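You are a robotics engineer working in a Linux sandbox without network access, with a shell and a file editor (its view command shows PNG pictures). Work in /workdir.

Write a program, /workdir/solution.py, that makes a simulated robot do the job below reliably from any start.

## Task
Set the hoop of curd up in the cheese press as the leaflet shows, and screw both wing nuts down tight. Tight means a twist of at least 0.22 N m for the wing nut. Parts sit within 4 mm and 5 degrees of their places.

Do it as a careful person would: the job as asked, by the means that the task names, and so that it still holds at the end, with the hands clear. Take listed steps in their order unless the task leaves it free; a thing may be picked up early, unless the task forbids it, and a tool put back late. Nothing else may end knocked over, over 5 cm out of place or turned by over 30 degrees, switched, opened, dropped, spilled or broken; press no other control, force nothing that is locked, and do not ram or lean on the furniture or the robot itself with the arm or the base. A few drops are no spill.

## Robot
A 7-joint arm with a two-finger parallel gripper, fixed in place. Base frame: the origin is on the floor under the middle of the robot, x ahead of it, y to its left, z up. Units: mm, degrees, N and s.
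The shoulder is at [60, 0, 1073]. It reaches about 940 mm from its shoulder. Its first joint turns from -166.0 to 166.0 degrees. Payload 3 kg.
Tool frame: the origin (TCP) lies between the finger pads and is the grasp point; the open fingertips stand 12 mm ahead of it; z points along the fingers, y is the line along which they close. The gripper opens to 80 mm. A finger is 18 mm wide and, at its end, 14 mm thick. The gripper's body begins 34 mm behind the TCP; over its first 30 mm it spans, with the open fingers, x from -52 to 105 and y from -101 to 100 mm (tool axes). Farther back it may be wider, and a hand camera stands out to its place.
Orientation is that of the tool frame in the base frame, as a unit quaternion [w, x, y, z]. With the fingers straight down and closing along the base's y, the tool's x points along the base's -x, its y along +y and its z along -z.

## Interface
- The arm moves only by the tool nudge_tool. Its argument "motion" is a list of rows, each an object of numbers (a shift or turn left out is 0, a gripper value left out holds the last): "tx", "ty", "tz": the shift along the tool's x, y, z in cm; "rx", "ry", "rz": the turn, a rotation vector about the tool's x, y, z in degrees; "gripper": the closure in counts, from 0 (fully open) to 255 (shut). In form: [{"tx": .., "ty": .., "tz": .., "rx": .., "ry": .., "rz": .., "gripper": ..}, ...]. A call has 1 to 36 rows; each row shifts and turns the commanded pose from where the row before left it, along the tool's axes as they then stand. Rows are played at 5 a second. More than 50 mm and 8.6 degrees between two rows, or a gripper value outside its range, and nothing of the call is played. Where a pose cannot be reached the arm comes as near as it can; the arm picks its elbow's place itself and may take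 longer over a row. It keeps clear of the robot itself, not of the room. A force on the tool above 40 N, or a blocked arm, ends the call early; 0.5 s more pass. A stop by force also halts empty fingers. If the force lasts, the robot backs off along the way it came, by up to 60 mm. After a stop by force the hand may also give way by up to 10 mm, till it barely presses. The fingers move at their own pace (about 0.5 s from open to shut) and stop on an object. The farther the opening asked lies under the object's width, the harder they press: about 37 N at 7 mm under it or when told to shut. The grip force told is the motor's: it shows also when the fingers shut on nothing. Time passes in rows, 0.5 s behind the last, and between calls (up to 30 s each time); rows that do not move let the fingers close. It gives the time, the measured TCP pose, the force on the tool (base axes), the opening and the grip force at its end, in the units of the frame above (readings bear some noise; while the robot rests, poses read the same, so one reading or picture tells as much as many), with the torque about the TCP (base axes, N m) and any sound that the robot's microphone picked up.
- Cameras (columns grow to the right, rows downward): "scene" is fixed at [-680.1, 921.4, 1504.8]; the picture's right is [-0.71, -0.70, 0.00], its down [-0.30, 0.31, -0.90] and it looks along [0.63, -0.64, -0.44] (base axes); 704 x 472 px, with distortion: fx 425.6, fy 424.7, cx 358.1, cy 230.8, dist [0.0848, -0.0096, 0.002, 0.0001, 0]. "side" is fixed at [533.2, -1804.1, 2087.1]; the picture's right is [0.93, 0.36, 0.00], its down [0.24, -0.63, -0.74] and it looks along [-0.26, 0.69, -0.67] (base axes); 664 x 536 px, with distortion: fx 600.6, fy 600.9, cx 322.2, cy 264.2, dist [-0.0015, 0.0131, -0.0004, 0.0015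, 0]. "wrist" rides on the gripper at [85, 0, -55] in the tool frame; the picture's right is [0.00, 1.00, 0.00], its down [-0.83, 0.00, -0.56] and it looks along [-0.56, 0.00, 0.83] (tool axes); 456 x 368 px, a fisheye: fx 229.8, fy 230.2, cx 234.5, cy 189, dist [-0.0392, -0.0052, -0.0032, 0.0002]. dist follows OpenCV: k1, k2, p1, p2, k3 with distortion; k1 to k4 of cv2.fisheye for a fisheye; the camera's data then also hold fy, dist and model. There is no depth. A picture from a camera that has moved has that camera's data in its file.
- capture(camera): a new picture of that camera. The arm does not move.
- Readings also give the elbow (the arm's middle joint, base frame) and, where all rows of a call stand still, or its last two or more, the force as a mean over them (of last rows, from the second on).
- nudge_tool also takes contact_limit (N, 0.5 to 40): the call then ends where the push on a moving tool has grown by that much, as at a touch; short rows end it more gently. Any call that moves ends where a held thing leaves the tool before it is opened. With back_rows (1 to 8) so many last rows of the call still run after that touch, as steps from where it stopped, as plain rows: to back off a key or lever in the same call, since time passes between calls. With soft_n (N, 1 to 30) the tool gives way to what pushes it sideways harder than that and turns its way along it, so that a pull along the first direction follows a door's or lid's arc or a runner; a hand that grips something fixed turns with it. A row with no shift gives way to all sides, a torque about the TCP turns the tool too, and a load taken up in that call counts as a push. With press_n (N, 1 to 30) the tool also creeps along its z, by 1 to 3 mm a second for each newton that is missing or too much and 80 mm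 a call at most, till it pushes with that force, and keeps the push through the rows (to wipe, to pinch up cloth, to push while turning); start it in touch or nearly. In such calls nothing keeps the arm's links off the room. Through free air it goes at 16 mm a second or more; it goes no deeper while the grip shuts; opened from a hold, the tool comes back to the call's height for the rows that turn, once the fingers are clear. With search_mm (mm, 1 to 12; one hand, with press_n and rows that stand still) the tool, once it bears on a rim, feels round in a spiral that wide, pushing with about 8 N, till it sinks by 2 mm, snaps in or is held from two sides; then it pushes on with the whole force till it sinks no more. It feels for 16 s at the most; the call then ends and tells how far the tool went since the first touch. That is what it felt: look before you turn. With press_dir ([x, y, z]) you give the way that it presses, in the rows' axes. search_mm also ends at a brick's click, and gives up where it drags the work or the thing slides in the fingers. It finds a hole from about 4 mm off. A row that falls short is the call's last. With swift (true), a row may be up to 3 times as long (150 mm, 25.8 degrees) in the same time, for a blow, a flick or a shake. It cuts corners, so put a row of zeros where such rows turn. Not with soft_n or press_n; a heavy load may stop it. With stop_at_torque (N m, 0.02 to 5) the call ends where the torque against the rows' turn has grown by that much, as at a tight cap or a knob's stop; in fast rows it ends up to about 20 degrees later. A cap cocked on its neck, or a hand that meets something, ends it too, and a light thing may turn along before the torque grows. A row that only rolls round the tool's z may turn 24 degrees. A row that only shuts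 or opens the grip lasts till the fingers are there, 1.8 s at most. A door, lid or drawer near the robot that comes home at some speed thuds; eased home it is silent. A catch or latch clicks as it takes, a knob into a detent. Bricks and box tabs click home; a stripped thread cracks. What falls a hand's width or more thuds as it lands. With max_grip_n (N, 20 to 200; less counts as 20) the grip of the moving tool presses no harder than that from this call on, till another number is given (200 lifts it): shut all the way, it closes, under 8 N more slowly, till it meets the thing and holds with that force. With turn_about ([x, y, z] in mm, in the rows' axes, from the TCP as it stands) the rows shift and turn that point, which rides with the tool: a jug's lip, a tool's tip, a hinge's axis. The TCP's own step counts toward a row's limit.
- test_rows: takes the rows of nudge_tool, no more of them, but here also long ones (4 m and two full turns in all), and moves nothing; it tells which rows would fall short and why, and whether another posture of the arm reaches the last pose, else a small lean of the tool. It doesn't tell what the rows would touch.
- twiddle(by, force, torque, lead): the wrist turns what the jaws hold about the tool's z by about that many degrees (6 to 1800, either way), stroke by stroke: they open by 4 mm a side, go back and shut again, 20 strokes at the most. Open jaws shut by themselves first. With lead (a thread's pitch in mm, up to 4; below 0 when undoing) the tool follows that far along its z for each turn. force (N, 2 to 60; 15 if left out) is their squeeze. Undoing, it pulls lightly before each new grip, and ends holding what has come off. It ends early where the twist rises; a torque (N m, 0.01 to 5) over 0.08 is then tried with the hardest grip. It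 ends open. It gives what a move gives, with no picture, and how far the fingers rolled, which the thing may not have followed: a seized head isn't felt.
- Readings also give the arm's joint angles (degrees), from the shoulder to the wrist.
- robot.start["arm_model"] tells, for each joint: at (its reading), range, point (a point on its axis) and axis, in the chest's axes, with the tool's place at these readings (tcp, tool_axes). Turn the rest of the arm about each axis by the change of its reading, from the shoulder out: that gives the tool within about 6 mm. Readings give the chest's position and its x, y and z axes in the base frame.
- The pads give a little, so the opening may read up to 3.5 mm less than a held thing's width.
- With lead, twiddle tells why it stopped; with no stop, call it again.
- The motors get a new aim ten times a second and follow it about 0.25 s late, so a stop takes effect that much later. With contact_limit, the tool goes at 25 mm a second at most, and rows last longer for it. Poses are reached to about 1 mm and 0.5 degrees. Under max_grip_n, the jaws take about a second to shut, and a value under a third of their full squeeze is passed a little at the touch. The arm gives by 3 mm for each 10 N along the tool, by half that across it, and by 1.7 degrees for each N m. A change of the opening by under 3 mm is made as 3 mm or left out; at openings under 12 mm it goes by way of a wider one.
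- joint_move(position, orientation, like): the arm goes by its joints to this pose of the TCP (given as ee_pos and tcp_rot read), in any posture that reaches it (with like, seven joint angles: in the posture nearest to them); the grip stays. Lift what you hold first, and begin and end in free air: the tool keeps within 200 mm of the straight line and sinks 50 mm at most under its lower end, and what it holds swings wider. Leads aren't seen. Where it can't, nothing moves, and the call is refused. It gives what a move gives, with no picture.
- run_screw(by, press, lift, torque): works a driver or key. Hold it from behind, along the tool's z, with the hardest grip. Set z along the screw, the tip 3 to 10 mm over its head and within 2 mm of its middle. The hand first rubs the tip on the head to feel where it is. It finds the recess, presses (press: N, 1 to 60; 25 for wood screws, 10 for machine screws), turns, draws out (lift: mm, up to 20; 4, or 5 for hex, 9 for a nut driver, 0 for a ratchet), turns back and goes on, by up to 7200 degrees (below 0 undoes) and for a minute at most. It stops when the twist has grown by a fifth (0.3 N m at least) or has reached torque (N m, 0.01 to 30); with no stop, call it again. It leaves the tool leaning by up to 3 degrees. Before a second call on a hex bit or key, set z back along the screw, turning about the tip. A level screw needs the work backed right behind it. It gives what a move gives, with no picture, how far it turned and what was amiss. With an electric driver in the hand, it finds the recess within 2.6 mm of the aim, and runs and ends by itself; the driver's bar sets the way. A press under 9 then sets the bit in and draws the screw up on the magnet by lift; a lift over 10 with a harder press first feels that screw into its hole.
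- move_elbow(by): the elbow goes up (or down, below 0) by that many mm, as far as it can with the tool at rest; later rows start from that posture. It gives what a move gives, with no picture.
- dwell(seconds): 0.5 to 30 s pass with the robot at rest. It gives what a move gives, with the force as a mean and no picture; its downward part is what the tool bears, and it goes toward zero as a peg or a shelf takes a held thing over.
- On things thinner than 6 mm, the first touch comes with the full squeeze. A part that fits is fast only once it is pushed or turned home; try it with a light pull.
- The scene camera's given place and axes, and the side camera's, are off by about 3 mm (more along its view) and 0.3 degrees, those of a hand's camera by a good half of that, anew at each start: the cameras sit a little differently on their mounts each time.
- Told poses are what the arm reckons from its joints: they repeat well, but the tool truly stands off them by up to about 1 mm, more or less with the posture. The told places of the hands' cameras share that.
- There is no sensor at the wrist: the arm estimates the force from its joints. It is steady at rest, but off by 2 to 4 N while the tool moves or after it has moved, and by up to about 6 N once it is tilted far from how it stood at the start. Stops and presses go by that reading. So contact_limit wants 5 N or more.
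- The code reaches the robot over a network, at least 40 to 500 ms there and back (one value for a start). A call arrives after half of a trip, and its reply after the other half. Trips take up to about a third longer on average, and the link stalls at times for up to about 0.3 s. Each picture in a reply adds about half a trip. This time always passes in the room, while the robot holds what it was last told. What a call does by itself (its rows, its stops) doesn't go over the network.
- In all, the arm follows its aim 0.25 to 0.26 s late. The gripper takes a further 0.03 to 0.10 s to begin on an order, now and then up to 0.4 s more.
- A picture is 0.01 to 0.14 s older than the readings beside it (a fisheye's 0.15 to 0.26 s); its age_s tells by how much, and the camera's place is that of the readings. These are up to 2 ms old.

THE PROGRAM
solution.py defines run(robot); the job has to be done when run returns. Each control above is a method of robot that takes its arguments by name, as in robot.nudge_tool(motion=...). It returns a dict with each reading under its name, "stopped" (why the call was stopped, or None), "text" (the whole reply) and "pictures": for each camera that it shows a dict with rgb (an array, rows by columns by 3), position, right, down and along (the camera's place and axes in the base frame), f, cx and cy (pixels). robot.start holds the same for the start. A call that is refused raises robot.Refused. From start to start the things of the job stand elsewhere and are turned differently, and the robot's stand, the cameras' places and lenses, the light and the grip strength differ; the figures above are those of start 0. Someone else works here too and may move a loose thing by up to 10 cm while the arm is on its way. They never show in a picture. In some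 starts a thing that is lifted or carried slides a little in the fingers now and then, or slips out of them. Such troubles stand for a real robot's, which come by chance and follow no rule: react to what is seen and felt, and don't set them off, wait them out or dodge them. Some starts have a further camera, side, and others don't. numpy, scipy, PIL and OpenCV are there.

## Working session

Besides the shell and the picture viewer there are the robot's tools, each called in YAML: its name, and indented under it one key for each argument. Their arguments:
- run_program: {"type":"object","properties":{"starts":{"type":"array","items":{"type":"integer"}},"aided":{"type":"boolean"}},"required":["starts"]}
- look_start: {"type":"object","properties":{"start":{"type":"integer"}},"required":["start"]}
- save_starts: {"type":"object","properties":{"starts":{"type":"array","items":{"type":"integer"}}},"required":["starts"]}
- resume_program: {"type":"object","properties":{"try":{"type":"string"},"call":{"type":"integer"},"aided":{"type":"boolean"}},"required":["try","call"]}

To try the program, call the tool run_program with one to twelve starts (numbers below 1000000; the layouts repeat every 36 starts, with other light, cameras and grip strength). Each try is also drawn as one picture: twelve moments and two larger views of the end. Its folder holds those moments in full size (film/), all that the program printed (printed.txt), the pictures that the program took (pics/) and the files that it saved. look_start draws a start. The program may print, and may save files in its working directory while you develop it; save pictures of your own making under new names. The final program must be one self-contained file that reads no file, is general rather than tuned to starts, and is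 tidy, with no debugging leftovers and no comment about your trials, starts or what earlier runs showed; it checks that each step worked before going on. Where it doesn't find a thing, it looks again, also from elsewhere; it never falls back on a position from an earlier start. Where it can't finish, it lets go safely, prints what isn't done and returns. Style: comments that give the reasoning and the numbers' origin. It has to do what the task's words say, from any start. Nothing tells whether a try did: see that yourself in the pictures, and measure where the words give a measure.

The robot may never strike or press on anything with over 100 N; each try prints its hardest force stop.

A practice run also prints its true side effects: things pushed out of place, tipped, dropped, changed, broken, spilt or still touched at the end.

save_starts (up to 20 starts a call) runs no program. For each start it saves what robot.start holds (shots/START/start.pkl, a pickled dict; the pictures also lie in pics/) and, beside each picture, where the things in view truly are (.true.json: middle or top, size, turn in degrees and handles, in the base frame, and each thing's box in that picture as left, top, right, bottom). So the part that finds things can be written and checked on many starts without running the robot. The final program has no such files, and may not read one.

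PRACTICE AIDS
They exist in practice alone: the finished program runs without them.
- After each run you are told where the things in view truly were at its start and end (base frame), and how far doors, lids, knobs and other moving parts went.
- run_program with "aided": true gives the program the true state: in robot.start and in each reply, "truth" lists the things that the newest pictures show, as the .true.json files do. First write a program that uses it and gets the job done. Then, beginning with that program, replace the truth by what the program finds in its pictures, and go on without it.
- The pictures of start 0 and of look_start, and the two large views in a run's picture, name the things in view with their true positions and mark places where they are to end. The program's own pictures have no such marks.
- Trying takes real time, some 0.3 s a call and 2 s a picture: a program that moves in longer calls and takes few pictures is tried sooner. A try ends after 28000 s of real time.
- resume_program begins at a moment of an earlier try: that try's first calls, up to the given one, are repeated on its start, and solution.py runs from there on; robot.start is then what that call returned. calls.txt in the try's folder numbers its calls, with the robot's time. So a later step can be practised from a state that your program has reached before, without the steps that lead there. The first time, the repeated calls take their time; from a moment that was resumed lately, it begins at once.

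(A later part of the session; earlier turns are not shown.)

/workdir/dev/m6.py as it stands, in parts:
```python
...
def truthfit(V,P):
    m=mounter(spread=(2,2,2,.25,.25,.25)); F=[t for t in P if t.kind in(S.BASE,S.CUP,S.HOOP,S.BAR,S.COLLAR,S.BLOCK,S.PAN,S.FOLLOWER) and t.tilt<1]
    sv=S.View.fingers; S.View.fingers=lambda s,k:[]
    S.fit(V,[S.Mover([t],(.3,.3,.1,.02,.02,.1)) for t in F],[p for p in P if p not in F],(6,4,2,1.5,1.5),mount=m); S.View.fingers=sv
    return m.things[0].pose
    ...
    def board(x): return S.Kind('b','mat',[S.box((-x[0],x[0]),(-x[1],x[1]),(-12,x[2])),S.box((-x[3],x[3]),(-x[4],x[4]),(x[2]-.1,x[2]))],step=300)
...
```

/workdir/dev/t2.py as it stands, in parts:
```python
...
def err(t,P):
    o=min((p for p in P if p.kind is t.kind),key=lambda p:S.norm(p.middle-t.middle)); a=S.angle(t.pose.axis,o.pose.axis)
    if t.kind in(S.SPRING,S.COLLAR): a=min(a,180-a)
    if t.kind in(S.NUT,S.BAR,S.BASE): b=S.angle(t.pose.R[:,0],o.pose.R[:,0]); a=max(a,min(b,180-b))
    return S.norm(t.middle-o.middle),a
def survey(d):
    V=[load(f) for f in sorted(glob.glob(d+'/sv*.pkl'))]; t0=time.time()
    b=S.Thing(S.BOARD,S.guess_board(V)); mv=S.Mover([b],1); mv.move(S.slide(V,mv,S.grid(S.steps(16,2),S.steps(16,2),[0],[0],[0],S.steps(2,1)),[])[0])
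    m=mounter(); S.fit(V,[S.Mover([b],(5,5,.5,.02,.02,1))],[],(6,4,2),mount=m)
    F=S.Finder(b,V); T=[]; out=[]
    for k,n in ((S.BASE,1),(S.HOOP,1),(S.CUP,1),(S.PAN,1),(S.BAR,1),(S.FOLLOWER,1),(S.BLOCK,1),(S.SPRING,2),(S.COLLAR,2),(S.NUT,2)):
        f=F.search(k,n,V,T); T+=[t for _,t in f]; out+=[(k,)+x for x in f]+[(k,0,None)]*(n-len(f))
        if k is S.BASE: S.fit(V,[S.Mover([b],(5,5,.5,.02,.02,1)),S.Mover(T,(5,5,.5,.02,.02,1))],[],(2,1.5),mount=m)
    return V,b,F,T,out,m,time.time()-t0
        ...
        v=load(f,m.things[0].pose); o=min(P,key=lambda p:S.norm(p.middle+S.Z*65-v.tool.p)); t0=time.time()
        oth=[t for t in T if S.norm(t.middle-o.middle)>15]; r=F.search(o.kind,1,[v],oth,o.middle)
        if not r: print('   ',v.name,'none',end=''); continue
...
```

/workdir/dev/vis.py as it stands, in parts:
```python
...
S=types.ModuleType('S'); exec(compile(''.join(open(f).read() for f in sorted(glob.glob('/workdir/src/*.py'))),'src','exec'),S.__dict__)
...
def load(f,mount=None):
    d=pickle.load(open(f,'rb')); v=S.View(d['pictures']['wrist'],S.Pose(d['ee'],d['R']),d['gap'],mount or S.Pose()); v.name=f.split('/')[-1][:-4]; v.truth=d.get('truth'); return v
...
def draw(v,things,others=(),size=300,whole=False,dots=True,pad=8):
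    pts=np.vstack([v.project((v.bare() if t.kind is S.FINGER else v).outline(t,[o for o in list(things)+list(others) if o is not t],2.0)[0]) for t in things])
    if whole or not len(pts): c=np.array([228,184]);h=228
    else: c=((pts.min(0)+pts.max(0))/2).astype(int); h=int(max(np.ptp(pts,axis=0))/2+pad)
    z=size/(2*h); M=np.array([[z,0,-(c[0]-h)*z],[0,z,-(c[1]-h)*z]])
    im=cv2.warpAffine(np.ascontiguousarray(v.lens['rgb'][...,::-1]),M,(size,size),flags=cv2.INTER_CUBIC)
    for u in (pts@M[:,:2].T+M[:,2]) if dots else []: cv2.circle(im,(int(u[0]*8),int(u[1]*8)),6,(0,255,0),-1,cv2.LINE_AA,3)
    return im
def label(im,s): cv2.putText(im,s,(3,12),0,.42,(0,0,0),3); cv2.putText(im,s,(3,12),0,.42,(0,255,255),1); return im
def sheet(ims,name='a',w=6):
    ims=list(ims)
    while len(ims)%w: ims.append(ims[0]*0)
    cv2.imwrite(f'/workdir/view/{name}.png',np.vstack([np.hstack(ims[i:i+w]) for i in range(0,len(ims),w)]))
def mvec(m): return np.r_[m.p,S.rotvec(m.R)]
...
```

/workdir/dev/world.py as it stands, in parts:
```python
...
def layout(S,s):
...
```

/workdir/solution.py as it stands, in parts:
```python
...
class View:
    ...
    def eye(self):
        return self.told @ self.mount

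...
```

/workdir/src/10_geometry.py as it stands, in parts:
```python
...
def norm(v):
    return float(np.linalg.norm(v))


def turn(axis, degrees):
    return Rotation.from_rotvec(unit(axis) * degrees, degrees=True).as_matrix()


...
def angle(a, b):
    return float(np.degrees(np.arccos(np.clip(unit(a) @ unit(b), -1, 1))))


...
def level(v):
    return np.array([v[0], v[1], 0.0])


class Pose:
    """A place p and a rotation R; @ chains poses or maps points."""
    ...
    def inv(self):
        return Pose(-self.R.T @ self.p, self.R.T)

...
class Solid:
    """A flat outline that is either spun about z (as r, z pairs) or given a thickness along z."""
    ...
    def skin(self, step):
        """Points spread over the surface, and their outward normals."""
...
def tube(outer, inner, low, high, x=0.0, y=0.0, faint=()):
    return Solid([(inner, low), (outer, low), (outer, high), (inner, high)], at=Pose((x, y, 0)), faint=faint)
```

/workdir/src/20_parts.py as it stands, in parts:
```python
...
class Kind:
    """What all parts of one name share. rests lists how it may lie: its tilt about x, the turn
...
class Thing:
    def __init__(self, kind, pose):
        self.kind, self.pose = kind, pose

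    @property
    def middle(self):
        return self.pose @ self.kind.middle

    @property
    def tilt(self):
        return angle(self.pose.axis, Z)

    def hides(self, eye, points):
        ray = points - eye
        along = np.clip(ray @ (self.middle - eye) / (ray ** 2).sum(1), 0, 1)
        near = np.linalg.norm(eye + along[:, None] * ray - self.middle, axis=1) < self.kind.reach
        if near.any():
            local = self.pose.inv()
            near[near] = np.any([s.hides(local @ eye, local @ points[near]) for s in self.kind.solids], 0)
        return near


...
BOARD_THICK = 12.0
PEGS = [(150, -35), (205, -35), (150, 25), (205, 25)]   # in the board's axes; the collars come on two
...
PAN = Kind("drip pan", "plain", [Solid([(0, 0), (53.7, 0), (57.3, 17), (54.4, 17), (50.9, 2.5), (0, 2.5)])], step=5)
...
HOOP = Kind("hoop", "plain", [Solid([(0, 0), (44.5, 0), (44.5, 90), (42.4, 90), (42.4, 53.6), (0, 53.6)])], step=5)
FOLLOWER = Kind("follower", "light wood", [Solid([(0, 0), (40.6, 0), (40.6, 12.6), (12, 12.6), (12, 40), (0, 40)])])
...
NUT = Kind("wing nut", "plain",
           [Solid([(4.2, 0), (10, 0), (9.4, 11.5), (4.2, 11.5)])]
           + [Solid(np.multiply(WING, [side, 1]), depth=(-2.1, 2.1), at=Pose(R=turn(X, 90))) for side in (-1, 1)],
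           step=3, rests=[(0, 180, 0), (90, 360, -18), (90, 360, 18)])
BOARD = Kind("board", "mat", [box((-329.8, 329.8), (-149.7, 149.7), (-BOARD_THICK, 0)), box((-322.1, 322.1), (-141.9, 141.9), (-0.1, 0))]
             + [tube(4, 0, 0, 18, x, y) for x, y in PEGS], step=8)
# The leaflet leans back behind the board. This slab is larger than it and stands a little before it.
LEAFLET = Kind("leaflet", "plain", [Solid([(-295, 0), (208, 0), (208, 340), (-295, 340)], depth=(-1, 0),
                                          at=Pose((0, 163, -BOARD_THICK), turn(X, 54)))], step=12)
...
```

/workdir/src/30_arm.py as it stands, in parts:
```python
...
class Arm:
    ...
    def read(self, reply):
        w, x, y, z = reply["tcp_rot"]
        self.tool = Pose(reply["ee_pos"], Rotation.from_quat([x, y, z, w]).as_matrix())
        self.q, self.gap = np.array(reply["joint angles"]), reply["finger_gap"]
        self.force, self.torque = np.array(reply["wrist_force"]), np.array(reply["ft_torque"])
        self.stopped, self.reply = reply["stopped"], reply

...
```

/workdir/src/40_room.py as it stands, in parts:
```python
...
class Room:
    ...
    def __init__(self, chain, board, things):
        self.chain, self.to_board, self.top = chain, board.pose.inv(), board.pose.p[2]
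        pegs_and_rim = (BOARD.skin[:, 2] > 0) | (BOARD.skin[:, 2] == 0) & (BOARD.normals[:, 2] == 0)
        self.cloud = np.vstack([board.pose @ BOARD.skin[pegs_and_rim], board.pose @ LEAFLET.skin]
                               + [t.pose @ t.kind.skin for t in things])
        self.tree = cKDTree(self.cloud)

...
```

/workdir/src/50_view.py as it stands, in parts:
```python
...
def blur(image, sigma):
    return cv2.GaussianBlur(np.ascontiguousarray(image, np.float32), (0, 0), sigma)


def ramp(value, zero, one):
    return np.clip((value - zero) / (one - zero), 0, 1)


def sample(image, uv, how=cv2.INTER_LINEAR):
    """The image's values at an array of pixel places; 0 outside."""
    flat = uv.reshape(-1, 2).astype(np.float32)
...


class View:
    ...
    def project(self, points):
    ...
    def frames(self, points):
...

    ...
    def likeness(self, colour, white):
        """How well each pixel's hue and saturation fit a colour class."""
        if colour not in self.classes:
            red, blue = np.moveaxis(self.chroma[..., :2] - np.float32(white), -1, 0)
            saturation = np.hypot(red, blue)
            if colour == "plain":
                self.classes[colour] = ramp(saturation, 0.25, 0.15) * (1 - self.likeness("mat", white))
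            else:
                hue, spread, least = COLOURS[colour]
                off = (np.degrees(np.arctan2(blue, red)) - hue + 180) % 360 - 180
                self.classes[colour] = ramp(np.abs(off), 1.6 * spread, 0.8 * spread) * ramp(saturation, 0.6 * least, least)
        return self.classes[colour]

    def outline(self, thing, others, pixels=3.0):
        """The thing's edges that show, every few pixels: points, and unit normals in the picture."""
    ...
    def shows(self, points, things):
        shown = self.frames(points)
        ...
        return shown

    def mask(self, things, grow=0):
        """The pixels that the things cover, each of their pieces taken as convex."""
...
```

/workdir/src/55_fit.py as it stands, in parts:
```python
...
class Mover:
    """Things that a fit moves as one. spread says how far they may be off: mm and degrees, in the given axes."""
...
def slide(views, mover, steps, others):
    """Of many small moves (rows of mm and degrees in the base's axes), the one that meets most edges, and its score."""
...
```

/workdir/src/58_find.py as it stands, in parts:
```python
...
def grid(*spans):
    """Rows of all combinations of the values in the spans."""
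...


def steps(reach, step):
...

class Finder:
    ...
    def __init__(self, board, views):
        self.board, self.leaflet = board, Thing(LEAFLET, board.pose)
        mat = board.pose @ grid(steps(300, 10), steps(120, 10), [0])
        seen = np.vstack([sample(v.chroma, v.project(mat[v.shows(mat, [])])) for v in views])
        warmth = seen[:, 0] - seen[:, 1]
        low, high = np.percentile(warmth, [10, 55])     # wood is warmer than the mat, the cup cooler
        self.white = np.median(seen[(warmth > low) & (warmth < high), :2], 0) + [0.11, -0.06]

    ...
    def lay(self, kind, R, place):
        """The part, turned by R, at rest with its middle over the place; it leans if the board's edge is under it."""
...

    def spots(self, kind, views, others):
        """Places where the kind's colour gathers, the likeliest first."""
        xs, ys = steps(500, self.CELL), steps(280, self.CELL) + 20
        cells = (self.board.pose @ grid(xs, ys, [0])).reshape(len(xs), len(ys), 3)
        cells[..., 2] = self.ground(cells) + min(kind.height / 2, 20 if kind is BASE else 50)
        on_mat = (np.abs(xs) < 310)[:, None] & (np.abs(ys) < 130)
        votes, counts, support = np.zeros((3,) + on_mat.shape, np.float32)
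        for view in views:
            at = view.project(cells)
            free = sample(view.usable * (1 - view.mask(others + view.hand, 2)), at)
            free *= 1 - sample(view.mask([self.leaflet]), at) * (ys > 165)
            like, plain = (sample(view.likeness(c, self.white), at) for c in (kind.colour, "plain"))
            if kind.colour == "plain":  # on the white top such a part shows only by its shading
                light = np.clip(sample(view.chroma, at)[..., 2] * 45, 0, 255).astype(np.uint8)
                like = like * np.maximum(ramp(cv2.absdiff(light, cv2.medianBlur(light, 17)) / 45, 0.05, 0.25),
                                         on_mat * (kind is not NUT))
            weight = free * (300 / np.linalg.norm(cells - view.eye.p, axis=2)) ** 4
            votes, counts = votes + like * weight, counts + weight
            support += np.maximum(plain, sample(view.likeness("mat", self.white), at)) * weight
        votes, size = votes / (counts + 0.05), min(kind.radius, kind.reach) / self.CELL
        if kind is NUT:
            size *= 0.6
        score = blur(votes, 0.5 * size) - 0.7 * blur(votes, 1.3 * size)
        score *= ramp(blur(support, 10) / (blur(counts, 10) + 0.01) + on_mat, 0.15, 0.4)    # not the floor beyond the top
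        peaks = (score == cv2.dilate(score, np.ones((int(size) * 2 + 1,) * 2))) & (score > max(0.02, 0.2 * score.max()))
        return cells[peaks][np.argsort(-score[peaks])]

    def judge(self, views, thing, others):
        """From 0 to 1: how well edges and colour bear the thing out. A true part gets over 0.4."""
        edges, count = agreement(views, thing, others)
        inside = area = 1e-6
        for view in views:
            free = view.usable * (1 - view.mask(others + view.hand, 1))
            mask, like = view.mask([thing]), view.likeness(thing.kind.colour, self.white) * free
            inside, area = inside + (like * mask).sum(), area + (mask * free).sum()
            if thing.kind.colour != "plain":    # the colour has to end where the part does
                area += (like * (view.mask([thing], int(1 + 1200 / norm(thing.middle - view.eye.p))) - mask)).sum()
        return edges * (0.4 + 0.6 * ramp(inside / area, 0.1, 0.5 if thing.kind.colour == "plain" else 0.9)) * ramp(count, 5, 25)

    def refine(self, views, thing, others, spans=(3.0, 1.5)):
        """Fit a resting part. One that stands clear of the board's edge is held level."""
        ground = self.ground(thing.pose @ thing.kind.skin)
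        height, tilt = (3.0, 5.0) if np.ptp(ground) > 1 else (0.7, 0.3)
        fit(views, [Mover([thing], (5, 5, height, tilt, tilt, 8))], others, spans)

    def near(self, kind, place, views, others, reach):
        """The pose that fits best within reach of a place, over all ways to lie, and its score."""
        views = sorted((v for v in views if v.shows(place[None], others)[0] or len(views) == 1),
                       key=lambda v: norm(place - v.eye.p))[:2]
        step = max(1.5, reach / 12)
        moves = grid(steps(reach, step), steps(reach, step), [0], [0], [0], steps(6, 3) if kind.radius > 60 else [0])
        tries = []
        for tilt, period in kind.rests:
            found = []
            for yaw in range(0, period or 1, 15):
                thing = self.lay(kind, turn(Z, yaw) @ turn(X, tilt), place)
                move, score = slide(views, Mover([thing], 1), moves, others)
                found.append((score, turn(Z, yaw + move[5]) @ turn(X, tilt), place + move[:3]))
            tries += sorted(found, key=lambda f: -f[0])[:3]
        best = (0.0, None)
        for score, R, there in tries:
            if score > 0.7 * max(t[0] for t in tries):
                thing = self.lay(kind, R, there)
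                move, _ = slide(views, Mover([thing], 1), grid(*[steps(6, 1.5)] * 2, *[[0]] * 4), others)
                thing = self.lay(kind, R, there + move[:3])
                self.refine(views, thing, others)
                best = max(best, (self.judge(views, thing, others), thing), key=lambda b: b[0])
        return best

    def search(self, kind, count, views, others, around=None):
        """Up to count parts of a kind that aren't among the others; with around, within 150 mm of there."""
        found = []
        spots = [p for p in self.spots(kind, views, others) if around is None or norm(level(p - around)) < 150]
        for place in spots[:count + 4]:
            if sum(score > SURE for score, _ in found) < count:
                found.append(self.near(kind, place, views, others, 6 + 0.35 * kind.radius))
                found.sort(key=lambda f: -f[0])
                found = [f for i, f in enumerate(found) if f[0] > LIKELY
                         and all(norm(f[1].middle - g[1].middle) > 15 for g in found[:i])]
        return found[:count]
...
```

View /workdir/view/a.png

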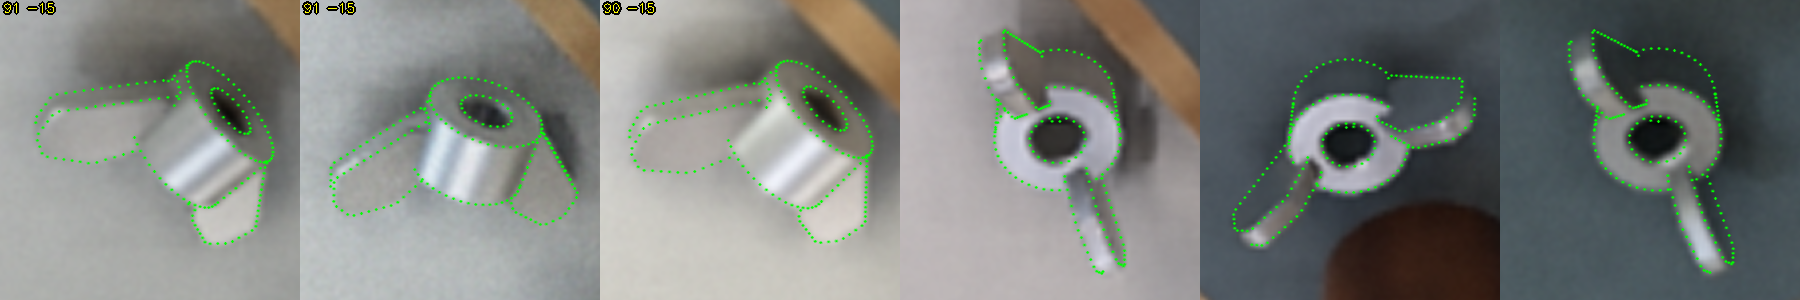

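```bash
cd /workdir; python3 - <<'E'
s=open('/workdir/src/20_parts.py').read()
import re
s=re.sub(r"WING = .*\n","WING = [(10, 1.6), (23.3, 15.3), (22.3, 20.8), (18.8, 23.3), (11.4, 20.1), (7, 12.5)]\n",s)
s=s.replace("[Solid([(4.2, 0), (10, 0), (9.4, 11.5), (4.2, 11.5)])]","[tube(10, 4.4, 0, 12)]").replace("depth=(-2.1, 2.1)","depth=(-2, 2)").replace("-18), (90, 360, 18)","-15), (90, 360, 15)")
open('/workdir/src/20_parts.py','w').write(s)
s=open('/workdir/src/58_find.py').read()
a=s.index("    def spots("); b=s.index("    def judge(")
s=s[:a]+'''    def on_table(self, points):
        """The top ends 50 mm before the board and 70 mm beside it; the leaflet closes off the back."""
        x, y, _ = np.moveaxis(self.board.pose.inv() @ points, -1, 0)
        return (np.abs(x) < 396) & (y > -196) & (y < np.where((x > -280) & (x < 195), 175, 290))

    def spots(self, kind, views, others):
        """Places where the kind's colour gathers, the likeliest first, and how far off they may be."""
        cell = 60.0 if kind in (PAN, HOOP) else self.CELL      # white on white: try everywhere
        xs, ys = steps(420, cell), steps(260, cell) + 40
        cells = (self.board.pose @ grid(xs, ys, [0])).reshape(len(xs), len(ys), 3)
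        cells[..., 2] = self.ground(cells) + min(kind.height / 2, 45 if kind is HOOP else 20)
        if cell != self.CELL:
            return cells[self.on_table(cells)], 0.6 * cell
        votes, counts = np.zeros((2,) + cells.shape[:2], np.float32)
        for view in views:
            at = view.project(cells)
            like = sample(view.likeness(kind.colour, self.white), at)
            if kind is NUT:     # on the white top it shows only by its shading
                light = np.clip(sample(view.chroma, at)[..., 2] * 45, 0, 255).astype(np.uint8)
                like = like * ramp(cv2.absdiff(light, cv2.medianBlur(light, 17)) / 45, 0.04, 0.2)
            if kind is FOLLOWER:    # the board's narrow rim is of the same wood
                like = cv2.morphologyEx(like, cv2.MORPH_OPEN, np.ones((9, 9)))
            weight = sample(view.usable * (1 - view.mask(others + view.hand, 2)), at) \\
                * (300 / np.linalg.norm(cells - view.eye.p, axis=2)) ** 4
            votes, counts = votes + like * weight, counts + weight
        votes, size = self.on_table(cells) * votes / (counts + 0.05), (14 if kind is NUT else kind.radius) / cell
        score = blur(votes, 0.5 * size) - 0.7 * blur(votes, 1.3 * size)
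        peaks = (score == cv2.dilate(score, np.ones((int(size) * 2 + 1,) * 2))) & (score > max(0.02, 0.2 * score.max()))
        return cells[peaks][np.argsort(-score[peaks])], 6 + 0.35 * kind.radius

'''+s[b:]
a=s.index("    def refine(")
s=s[:a]+'''    def refine(self, views, thing, others, spans=(3.0, 1.5)):
        """Fit a resting part. One that stands clear of the board's edge is held level."""
        ground = self.ground(thing.pose @ (thing.kind.skin * [1.05, 1.05, 1]))
        height, tilt = (3.0, 5.0) if np.ptp(ground) > 1 else (0.7, 3.0 if thing.kind is NUT and thing.tilt > 45 else 0.3)
        fit(views, [Mover([thing], (5, 5, height, tilt, tilt, 8))], others, spans)

    def guesses(self, kind, place, views, others, reach):
        """(score, turn, place, views) for the ways to lie that meet most edges within reach of a place."""
        views = sorted((v for v in views if v.shows(place[None], others)[0] or len(views) == 1 and v.frames(place)),
                       key=lambda v: norm(place - v.eye.p))[:2]
        step = max(1.5, reach / 12)
        moves = grid(steps(reach, step), steps(reach, step), [0], [0], [0], steps(6, 3) if kind.radius > 60 else [0])
        guesses = []
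        for tilt, period, roll in kind.rests if views else ():
            found = []
            for yaw in range(0, period or 1, 15):
                R = turn(Z, yaw) @ turn(X, tilt) @ turn(Z, roll)
                thing = self.lay(kind, R, place)
                things = [thing]
                if kind.radius > 30 and not period and np.ptp(self.ground(place + grid(*[[-70, 70]] * 2, [0]))) > 1:
                    # Near the board's edge it may as well stand level on the board or on the table.
                    things += [Thing(kind, Pose(level(place) + Z * (self.board.pose.p[2] - drop))) for drop in (0, BOARD_THICK)]
                for thing in things:
                    move, score = slide(views, Mover([thing], 1), moves, others)
                    found.append((score, turn(Z, move[5]) @ R, place + move[:3], views))
            guesses += sorted(found, key=lambda f: -f[0])[:3]
        return guesses

    def confirm(self, kind, guesses, others):
        """The guesses' best pose after fitting, and its score."""
        best = (0.0, None)
        for score, R, place, views in guesses:
            if score > 0.7 * max(g[0] for g in guesses):
                move, _ = slide(views, Mover([self.lay(kind, R, place)], 1), grid(*[steps(9, 1.5)] * 2, *[[0]] * 4), others)
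                thing = self.lay(kind, R, place + move[:3])
                self.refine(views, thing, others)
                if self.on_table(thing.middle):
                    best = max(best, (self.judge(views, thing, others), thing), key=lambda b: b[0])
        return best

    def search(self, kind, count, views, others, around=None):
        """Up to count (score, part) of a kind that aren't among the others; with around, within 150 mm of there."""
        spots, reach = self.spots(kind, views, others)
        guesses = (self.guesses(kind, p, views, others, reach) for p in spots if around is None or norm(level(p - around)) < 150)
        if kind in (PAN, HOOP):
            guesses = sorted(guesses, key=lambda gs: -max([g[0] for g in gs], default=0))
        found = []
        for group in itertools.islice(guesses, count + 4):
            found = sorted(found + [self.confirm(kind, group, others)], key=lambda f: -f[0])
            found = [f for i, f in enumerate(found) if f[0] > LIKELY and all(norm(f[1].middle - g[1].middle) > 15 for g in found[:i])]
            if sum(score > SURE for score, _ in found) >= count:
                break
        return found[:count]


SURE, LIKELY = 0.5, 0.2
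'''
open('/workdir/src/58_find.py','w').write(s)
E
cd dev; python3 t2.py
```

```text
38 8s [0.01 0.01] base:0.63 hoop:0.76 cup:0.73 pan:0.68 bar:0.86 foll:0.75 bloc:0.80 spri:0.68 spri:0.60 coll:0.77 coll:0.76 nut:0.77(551,85) nut:0.61
   nut:0.68(2.1,0)   bloc:0.81(2.1,0)   nut:0.65(1.9,0)   spri:0.75(2.5,0)   spri:0.54(2.8,1)   pan:0.80(1.0,0)
47 8s [-0.03 -0.01] base:0.57 hoop:0.61 cup:0.61 pan:0.63 bar:0.74 foll:0.71 bloc:0.72 spri:0.50 spri:0.46 coll:0.78 coll:0.74 nut:0.65 nut:0.41(13,13)
   foll:0.75(1.2,0)   spri:0.61(3.0,0)   nut:0.63(2.0,15)   bloc:0.75(2.2,0)   nut:0.71(1.6,0)   spri:0.67(2.6,0)   pan:0.82(2.4,0)
57 8s [-0.05  0.01] base:0.57 hoop:0.69 cup:0.69 pan:0.67 bar:0.82 foll:0.73(3,2) bloc:0.72 spri:0.64 spri:0.52 coll:0.78 coll:0.78 nut:0.70(585,76) nut:0.52
   bloc:0.80(1.8,0)   foll:0.72(1.4,0)   nut:0.59(1.0,15)   spri:0.55(2.7,0)   spri:0.63(1.0,0)   nut:0.63(0.3,0)   pan:0.80(1.2,0)
60 7s [-0.01 -0.04] base:0.52 hoop:0.62 cup:0.64 pan:0.57(4,0) bar:0.76 foll:0.65(3,1) bloc:0.73(3,0) spri:0.54 spri:0.48(3,0) coll:0.75 coll:0.69 nut:0.67(519,83) nut:0.57
   nut:0.39(13.2,85)   foll:0.71(0.9,1)   bloc:0.70(1.7,0)   spri:0.77(1.4,4)   spri:0.67(1.8,0)   nut:0.58(1.1,0)   pan:0.80(0.4,0)
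64 7s [-0.04  0.02] base:0.59 hoop:0.70 cup:0.70 pan:0.64 bar:0.78 foll:0.71 bloc:0.72 spri:0.59 spri:0.54 coll:0.76 coll:0.76 nut:0.81(612,88) nut:0.63
   bloc:0.80(1.3,0)   nut:0.70(1.0,0)   spri:0.71(1.7,0)   nut:0.59(1.2,1)   foll:0.75(0.7,0)   spri:0.62(2.0,0)   pan:0.82(0.6,0)
69 7s [-0.03 -0.04] base:0.61 hoop:0.64 cup:0.72 pan:0.67 bar:0.87 foll:0.72 bloc:0.72 spri:0.60 spri:0.58 coll:0.80 coll:0.77 nut:0.62 nut:0.54
   spri:0.72(1.2,0)   bloc:0.67(2.9,179)   foll:0.75(1.4,1)   nut:0.53(120.5,89)   nut:0.63(1.3,1)   spri:0.71(1.3,0)   pan:0.81(1.2,0)
```

```bash
cd /workdir/dev; cat > t3.py <<'E'
from t2 import *
from m6 import truthfit
ims=[]
for s in (38,47,60,69):
    d=f'/workdir/runs/013_start{s}'; V,b,F,T,out,m,dt=survey(d); B,P=world.layout(S,s); m0=m.things[0].pose
    for k,sc,t in out:
        if t is not None and err(t,P)[0]>8:
            v=min(V,key=lambda v:S.norm(v.eye.p-t.middle)); ims.append(label(draw(v,[t],[o for o in T if o is not t],200,pad=25),f'{s} {k.name} {sc:.2f} {(b.pose.inv()@t.middle).round()}'))
    C=[load(f) for f in sorted(glob.glob(d+'/cl*.pkl'))]; m1=truthfit(V+C,world.layout(S,s)[1]); print(s,mvec(m0),mvec(m1),b.pose.p[2])
    for v in C:
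        o=min(P,key=lambda p:S.norm(p.middle+S.Z*65-v.tool.p)); oth=[t for t in P if t is not o]
        if s in(38,47):
          e=[]
          for mm in (m0,m1):
            v.mount=mm; t=S.Thing(o.kind,o.pose); F.refine([v],t,oth,(4,3,1.5)); e.append(v.tool.R.T@(t.middle-o.middle))
          print('  ',v.name,*e)
        v.mount=m0
        if o.kind is S.NUT and s in(60,69):
            oth=[t for t in T if S.norm(t.middle-o.middle)>15]
            sp,r=F.spots(S.NUT,[v],oth); print('  ',v.name,[(p-o.middle).round().tolist() for p in sp[:6]],r)
            g=F.guesses(S.NUT,o.middle,[v],oth,8); print([round(x[0],2) for x in g],F.confirm(S.NUT,g,oth)[0])
sheet(ims,'a',9)
E
python3 t3.py
```

```text
38 [-2.69  0.53 -0.97  0.03 -0.12  0.02] [-2.17  1.07 -1.12 -0.19 -0.05 -0.01] 750.7063120382812
   cl0_nut [ 1.86 -1.31  0.1 ] [ 0.68 -0.61 -0.04]
   cl1_block [ 0.13 -0.81  1.61] [-0.8  -0.12  1.04]
   cl2_nut [ 1.82 -1.1   0.08] [ 0.65 -0.4  -0.14]
   cl3_spring [ 2.51 -1.19  0.44] [ 1.39 -0.49  0.15]
   cl4_spring [ 0.85 -0.86  1.16] [-0.35 -0.16  1.11]
   cl5_pan [0.41 0.15 0.82] [-0.39  0.85  0.09]
47 [-1.02  2.31 -0.16 -0.14  0.12 -0.24] [-1.04  3.8  -0.78 -0.06  0.15 -0.24] 751.5242677099734
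   cl0_follower [ 0.43 -0.07  1.01] [-0.35  0.01  0.03]
   cl1_spring [ 2.58 -0.61  1.29] [ 1.5  -0.54  0.69]
   cl2_nut [ 0.97 -0.7   0.69] [-0.39 -0.55  0.44]
   cl3_block [ 0.74 -0.59  1.93] [-0.2  -0.52  1.02]
   cl4_nut [ 1.57 -0.53  0.44] [ 0.27 -0.47  0.11]
   cl5_spring [ 2.44 -0.47  0.88] [ 1.04 -0.38  0.57]
   cl6_pan [0.66 1.48 1.76] [-0.1   1.56  0.64]
60 [-0.67  2.09  2.23  0.14 -0.12  0.2 ] [-0.62  1.46  2.63 -0.25  0.04  0.23] 750.8748576199773
   cl0_nut [[-5.0, 11.0, 1.0], [-95.0, 56.0, 1.0], [-122.0, 36.0, 1.0], [195.0, 98.0, 13.0], [190.0, 118.0, 13.0], [118.0, 21.0, 13.0]] 14.155000000000001
[np.float64(0.3), np.float64(0.28), np.float64(0.27), np.float64(0.42), np.float64(0.38), np.float64(0.33), np.float64(0.39), np.float64(0.38), np.float64(0.29)] 0.6545997190111894
   cl5_nut [[-62.0, 111.0, -13.0], [0.0, 1.0, -1.0], [250.0, 88.0, -13.0], [23.0, -161.0, -13.0], [-92.0, -191.0, -13.0], [165.0, -124.0, -1.0]] 14.155000000000001
[np.float64(0.5), np.float64(0.36), np.float64(0.36), np.float64(0.24), np.float64(0.2), np.float64(0.2), np.float64(0.21), np.float64(0.21), np.float64(0.2)] 0.5814759787922605
69 [ 2.68  0.91  0.42  0.02  0.02 -0.07] [ 2.07  0.72 -0.24 -0.08  0.11 -0.15] 751.4803828062661
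   cl3_nut [[-108.0, -82.0, -1.0], [44.0, -92.0, -13.0], [60.0, 193.0, -13.0], [2.0, 226.0, -1.0], [-0.0, 249.0, -13.0], [37.0, 191.0, -1.0]] 14.155000000000001
[np.float64(0.52), np.float64(0.41), np.float64(0.35), np.float64(0.25), np.float64(0.25), np.float64(0.25), np.float64(0.25), np.float64(0.24), np.float64(0.24)] 0.5892846947303144
   cl4_nut [[2.0, 0.0, -1.0], [87.0, 50.0, -1.0], [39.0, -168.0, -13.0], [-23.0, 191.0, -13.0], [119.0, -155.0, -13.0], [21.0, -150.0, -1.0]] 14.155000000000001
[np.float64(0.53), np.float64(0.42), np.float64(0.36), np.float64(0.27), np.float64(0.27), np.float64(0.27), np.float64(0.29), np.float64(0.28), np.float64(0.26)] 0.6293304118868611
```

View /workdir/view/a.png

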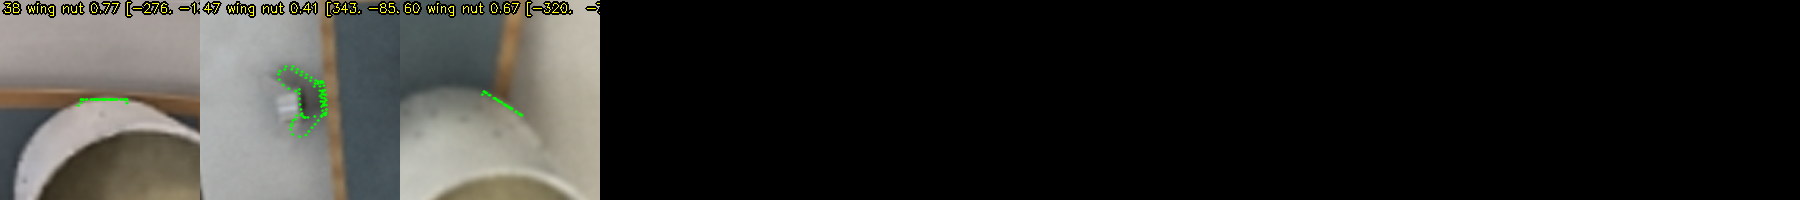

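```bash
cd /workdir; python3 - <<'E'
s=open('/workdir/src/20_parts.py').read()
s=s.replace('''(-0.1, 0))]
             + [tube(4, 0, 0, 18, x, y) for x, y in PEGS], step=8)''','''(-0.1, 0))],
             step=8)
PEG_SET = Kind("pegs", "light wood", [tube(4, 0, 0, 18, x, y) for x, y in PEGS])''')
open('/workdir/src/20_parts.py','w').write(s)
s=open('/workdir/src/40_room.py').read()
s=s.replace('''        pegs_and_rim = (BOARD.skin[:, 2] > 0) | (BOARD.skin[:, 2] == 0) & (BOARD.normals[:, 2] == 0)
        self.cloud = np.vstack([board.pose @ BOARD.skin[pegs_and_rim], board.pose @ LEAFLET.skin]
''','''        rim = BOARD.skin[(BOARD.skin[:, 2] == 0) & (BOARD.normals[:, 2] == 0)]
        self.cloud = np.vstack([board.pose @ np.vstack([rim, PEG_SET.skin, LEAFLET.skin])]
''')
open('/workdir/src/40_room.py','w').write(s)
s=open('/workdir/src/50_view.py').read()
s=s.replace('''    @property
    def eye(self):''','''    def without(self, things):
        """The same view with the edges wiped out that the things account for."""
        known = np.zeros(self.usable.shape, np.uint8)
        for thing in things:
            points, normals = self.outline(thing, [], 1.5)
            at, along = self.project(points), normals[:, ::-1] * [1, -1] * max(1, thing.kind.reach / 70)
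            cv2.polylines(known, np.round(np.stack([at - along, at + along], 1)).astype(np.int32), False, 1, 3)
        view = copy.copy(self)
        view.slopes = [s * (known == 0)[..., None] for s in self.slopes]
        view.__dict__.pop("lines", None)
        return view

    @property
    def eye(self):''')
s=s.replace("ramp(saturation, 0.25, 0.15) * (1","ramp(saturation, 0.33, 0.2) * (1")
open('/workdir/src/50_view.py','w').write(s)
s=open('/workdir/src/58_find.py').read()
s=s.replace("self.board, self.leaflet = board, Thing(LEAFLET, board.pose)","self.board = board")
s=s.replace("view.mask(others + view.hand, 2)), at)","view.mask(others + view.hand + [Thing(PEG_SET, self.board.pose)] * (kind is NUT), 2)), at)")
s=s.replace("max(0.02, 0.2 * score.max())","max(0.015, 0.1 * score.max())")
s=s.replace("""        inside = area = 1e-6
""","""        inside = area = whole = shown = 1e-6
""")
s=s.replace("""area + (mask * free).sum()
""","""area + (mask * free).sum()
            whole, shown = whole + (mask * view.usable).sum(), shown + (mask * free).sum()
""")
s=s.replace("""        return edges * (0.4 + 0.6 * ramp(inside / area, 0.1, 0.5 if thing.kind.colour == "plain" else 0.9)) * ramp(count, 5, 25)""",
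"""        colour = ramp(inside / area, 0.1, 0.5 if thing.kind.colour == "plain" else 0.9)
        return edges * (0.4 + 0.6 * colour) * ramp(count, 5, 25) * ramp(shown / whole, 0.1, 0.5 if thing.kind is NUT else 0.2)""")
s=s.replace("""        spots, reach = self.spots(kind, views, others)
        guesses = (self.guesses(kind, p, views, others, reach) for p in spots if around is None or norm(level(p - around)) < 150)
""","""        spots, reach = self.spots(kind, views, others)
        if around is not None:
            spots = [around] + [p for p in spots if norm(level(p - around)) < 150]
        if kind is NUT:     # its faint edges would lose against those of its neighbours
            views = [v.without(others + [self.board]) for v in views]
        guesses = (self.guesses(kind, p, views, others, reach + 4 * (kind is NUT)) for p in spots)
""")
s=s.replace("step = max(1.5, reach / 12)","step = max(1.5, reach / 13)")
open('/workdir/src/58_find.py','w').write(s)
s=open('/workdir/dev/t2.py').read()
s=s.replace("(5,5,.5,","(5,5,.1,").replace("b=S.angle(t.pose.R[:,0],o.pose.R[:,0]); a=max(a,min(b,180-b))","b=S.angle(t.pose.R[:,0],o.pose.R[:,0]); a=max(a,min(b,180-b)*(o.tilt<50))").replace("oth,o.middle)","oth,o.middle+[8,-5,0])")
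open('/workdir/dev/t2.py','w').write(s)
E
cd dev; python3 t2.py
```

```text
38 7s [0.01 0.01] base:0.62 hoop:0.76 cup:0.73 pan:0.68 bar:0.86 foll:0.75 bloc:0.80 spri:0.67 spri:0.59 coll:0.77 coll:0.76 nut:0.61 nut:0.55
   nut:0.68(2.1,0)   bloc:0.81(1.7,0)   nut:0.65(1.9,0)   spri:0.75(2.6,0)   spri:0.52(1.6,0)   pan:0.80(0.8,0)
47 10s [-0.03 -0.01] base:0.57 hoop:0.61 cup:0.61 pan:0.63 bar:0.74 foll:0.71 bloc:0.72 spri:0.50 spri:0.46 coll:0.78 coll:0.75 nut:0.66 nut:0.43
   foll:0.75(1.0,0)   spri:0.59(2.9,0)   nut:0.63(2.0,0)   bloc:0.75(2.1,0)   nut:0.71(1.6,0)   spri:0.66(2.6,0)   pan:0.82(2.3,0)
57 9s [-0.05  0.01] base:0.57 hoop:0.69 cup:0.69 pan:0.66 bar:0.82 foll:0.73(3,2) bloc:0.72 spri:0.65 spri:0.52 coll:0.78 coll:0.77 nut:0.52 nut:0.35(10,109)
   bloc:0.79(1.7,0)   foll:0.72(1.6,0)   nut:0.58(1.0,0)   spri:0.55(2.4,0)   spri:0.61(1.0,0)   nut:0.63(0.2,0)   pan:0.79(1.3,0)
60 10s [-0.01 -0.04] base:0.52 hoop:0.62 cup:0.64 pan:0.57(3,0) bar:0.75 foll:0.65 bloc:0.72 spri:0.54 spri:0.48 coll:0.75 coll:0.70 nut:0.58 nut:0.34(14,112)
   nut:0.66(0.7,0)   foll:0.71(0.9,1)   bloc:0.70(1.4,0)   spri:0.77(1.3,4)   spri:0.66(1.9,0)   nut:0.58(0.9,0)   pan:0.80(0.2,0)
64 7s [-0.04  0.02] base:0.59 hoop:0.70 cup:0.70 pan:0.64 bar:0.78 foll:0.71 bloc:0.72 spri:0.58 spri:0.54 coll:0.77 coll:0.76 nut:0.63 nut:0.61
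   bloc:0.80(1.2,0)   nut:0.70(0.9,0)   spri:0.70(1.7,0)   nut:0.63(0.8,0)   foll:0.75(0.6,0)   spri:0.61(1.7,0)   pan:0.82(0.6,0)
69 7s [-0.03 -0.04] base:0.61 hoop:0.64 cup:0.72 pan:0.67 bar:0.87 foll:0.72 bloc:0.72 spri:0.60 spri:0.57 coll:0.80 coll:0.77 nut:0.61 nut:0.54
   spri:0.71(1.0,0)   bloc:0.67(2.8,179)   foll:0.75(1.5,1)   nut:0.58(0.7,0)   nut:0.63(1.1,0)   spri:0.70(1.3,0)   pan:0.81(1.1,0)
```

```bash
cd /workdir
cat dev/exp4.py; cut -c1-150 runs/012_start0/printed.txt | awk 'NR%2==0' | tail -42; sed -n 1,25p dev/exp3.py | grep -n "rz" | cut -c1-220
```

```text
import pickle
def run(robot):
    if 'arm_model' not in robot.start: robot.start['arm_model']=MODEL
    arm=Arm(robot); base=Pose((449.03,484.0,752),turn(Z,-45)); DOWN=np.diag([-1.,1,-1])
    def log(s): print(f"{s}: t{arm.reply['time_s']} p{(base.inv()@arm.tool.p).round(2).tolist()} yaw{heading(arm.tool.R[:,0]):.1f} q7 {arm.q[6]} gap{arm.gap} g{arm.reply['grasp_force']} F{arm.force} T{arm.torque} stop={arm.stopped}", [l for l in arm.reply['text'].split('\n') if 'sound' in l or 'heard' in l])
    def snap(n):
        arm.rest(); r=robot.capture(camera='wrist'); pickle.dump(dict(r,ee=arm.tool.p,R=arm.tool.R,gap=arm.gap),open(f'{n}.pkl','wb')); return r
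    def roll(d,dz=0,step=15,**k):
        n=int(np.ceil(abs(d)/step)); a=arm.aim
        return arm.play([a@Pose((0,0,dz*i/n),turn(Z,d*i/n)) for i in range(1,n+1)],**k)
    def tz(n=8):
        v=[]
        for i in range(n): arm.rest(); v.append(arm.torque[2])
        return f'Tz {np.mean(v):.3f} sd {np.std(v):.3f}'
    for stroke in range(6):
        arm.jaws(58); roll(-180,step=22.5); arm.jaws(0); v=[]; g=[]
        for i in range(18):
            ok=roll(10,.035,step=2.5); v.append(float(arm.torque[2])); g.append(arm.gap)
            extra=[k for k in arm.reply if 'sound' in k or 'heard' in k]
            if extra or not ok: print(arm.reply['text'])
            if i%6==5: snap(f's{stroke}_{i:02}')
        print(stroke,v,g); log('end')
    print(arm.reply['text'])
    arm.jaws(58); print('open',tz(2)); arm.line(arm.aim+Z*50); snap('end')
end: t1021.0 p[-82.05, -0.3, 222.4] yaw90.4 q7 112.5 gap19.2 g37.1 F[-1.6  1.  -0.1] T[-0.3  -0.15  0.09] stop=None []
end: t1054.7 p[-83.53, -2.07, 222.8] yaw91.6 q7 111.4 gap19.2 g36.8 F[-7.9 -1.2 -0.8] T[ 0.   -0.17  0.68] stop=None []
end: t1088.7 p[-81.2, 1.11, 222.5] yaw94.1 q7 108.8 gap22.4 g37.0 F[ 5.5  5.7 -1.7] T[-0.15 -0.02  2.23] stop=None []
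end: t1122.8 p[-82.19, -1.01, 222.8] yaw91.1 q7 111.7 gap19.2 g31.6 F[-3.2  2.7 -1.1] T[ 0.04 -0.05  0.58] stop=None []
end: t1156.3 p[-78.16, 1.18, 223.0] yaw90.2 q7 112.4 gap18.9 g37.2 F[ 7.5  1.9 -0.2] T[-0.45 -0.29  0.11] stop=None []
end: t1191.0 p[-83.53, -2.64, 223.0] yaw91.6 q7 111.2 gap19.2 g36.5 F[-8.1 -2.4  0.8] T[0.   0.11 0.78] stop=None []
ee_pos: [388.1, 541.2, 975.0]
wrist_force: [-8.1, -2.4, 0.8]
ft_torque: [0.0, 0.11, 0.78]
grasp_force: 36.5
elbow: [-16.9, 288.9, 1205.1]
chest axes: [[1.0, 0.0, 0.0002], [0.0, 1.0, 0.0001], [-0.0002, -0.0001, 1.0]]
```

```bash
cd /workdir; grep -E "^[0-5] \[" runs/012_start0/printed.txt | sed 's/\] \[.*/]/' | head -3; grep -n "roll(" dev/exp3.py | cut -c1-200 | head -5
```

```text
0 [-0.07, -0.02, -0.09, -0.09, 0.04, 0.0, -0.03, 0.01, 0.16, -0.06, 0.07, 0.09, -0.02, 0.04, 0.08, 0.02, 0.01, 0.17]
1 [0.01, -0.02, 0.05, 0.12, 1.29, 0.55, 0.56, 0.83, 0.54, 0.4, 0.41, 0.54, 0.84, 0.65, 0.38, 0.39, 0.69, 0.68]
2 [0.45, 0.47, 0.59, 0.49, 0.98, 0.48, 0.72, 0.4, 0.69, 0.36, 0.37, 0.58, 0.56, 0.47, 0.3, 0.25, 0.37, 2.24]
9:    def roll(d,dz=0,step=15,**k):
28:        ok=roll(180,.625,step=22.5,stop_at_torque=.3); log(f'turn{stroke}')
29:        arm.jaws(58); roll(-180,step=22.5); arm.jaws(0)
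32:        ok=roll(10,.035,step=2.5,stop_at_torque=.35); log(f'step{i}'); print('   ',tz(6))
36:        arm.jaws(58); roll(-180,step=22.5); arm.jaws(0)
```

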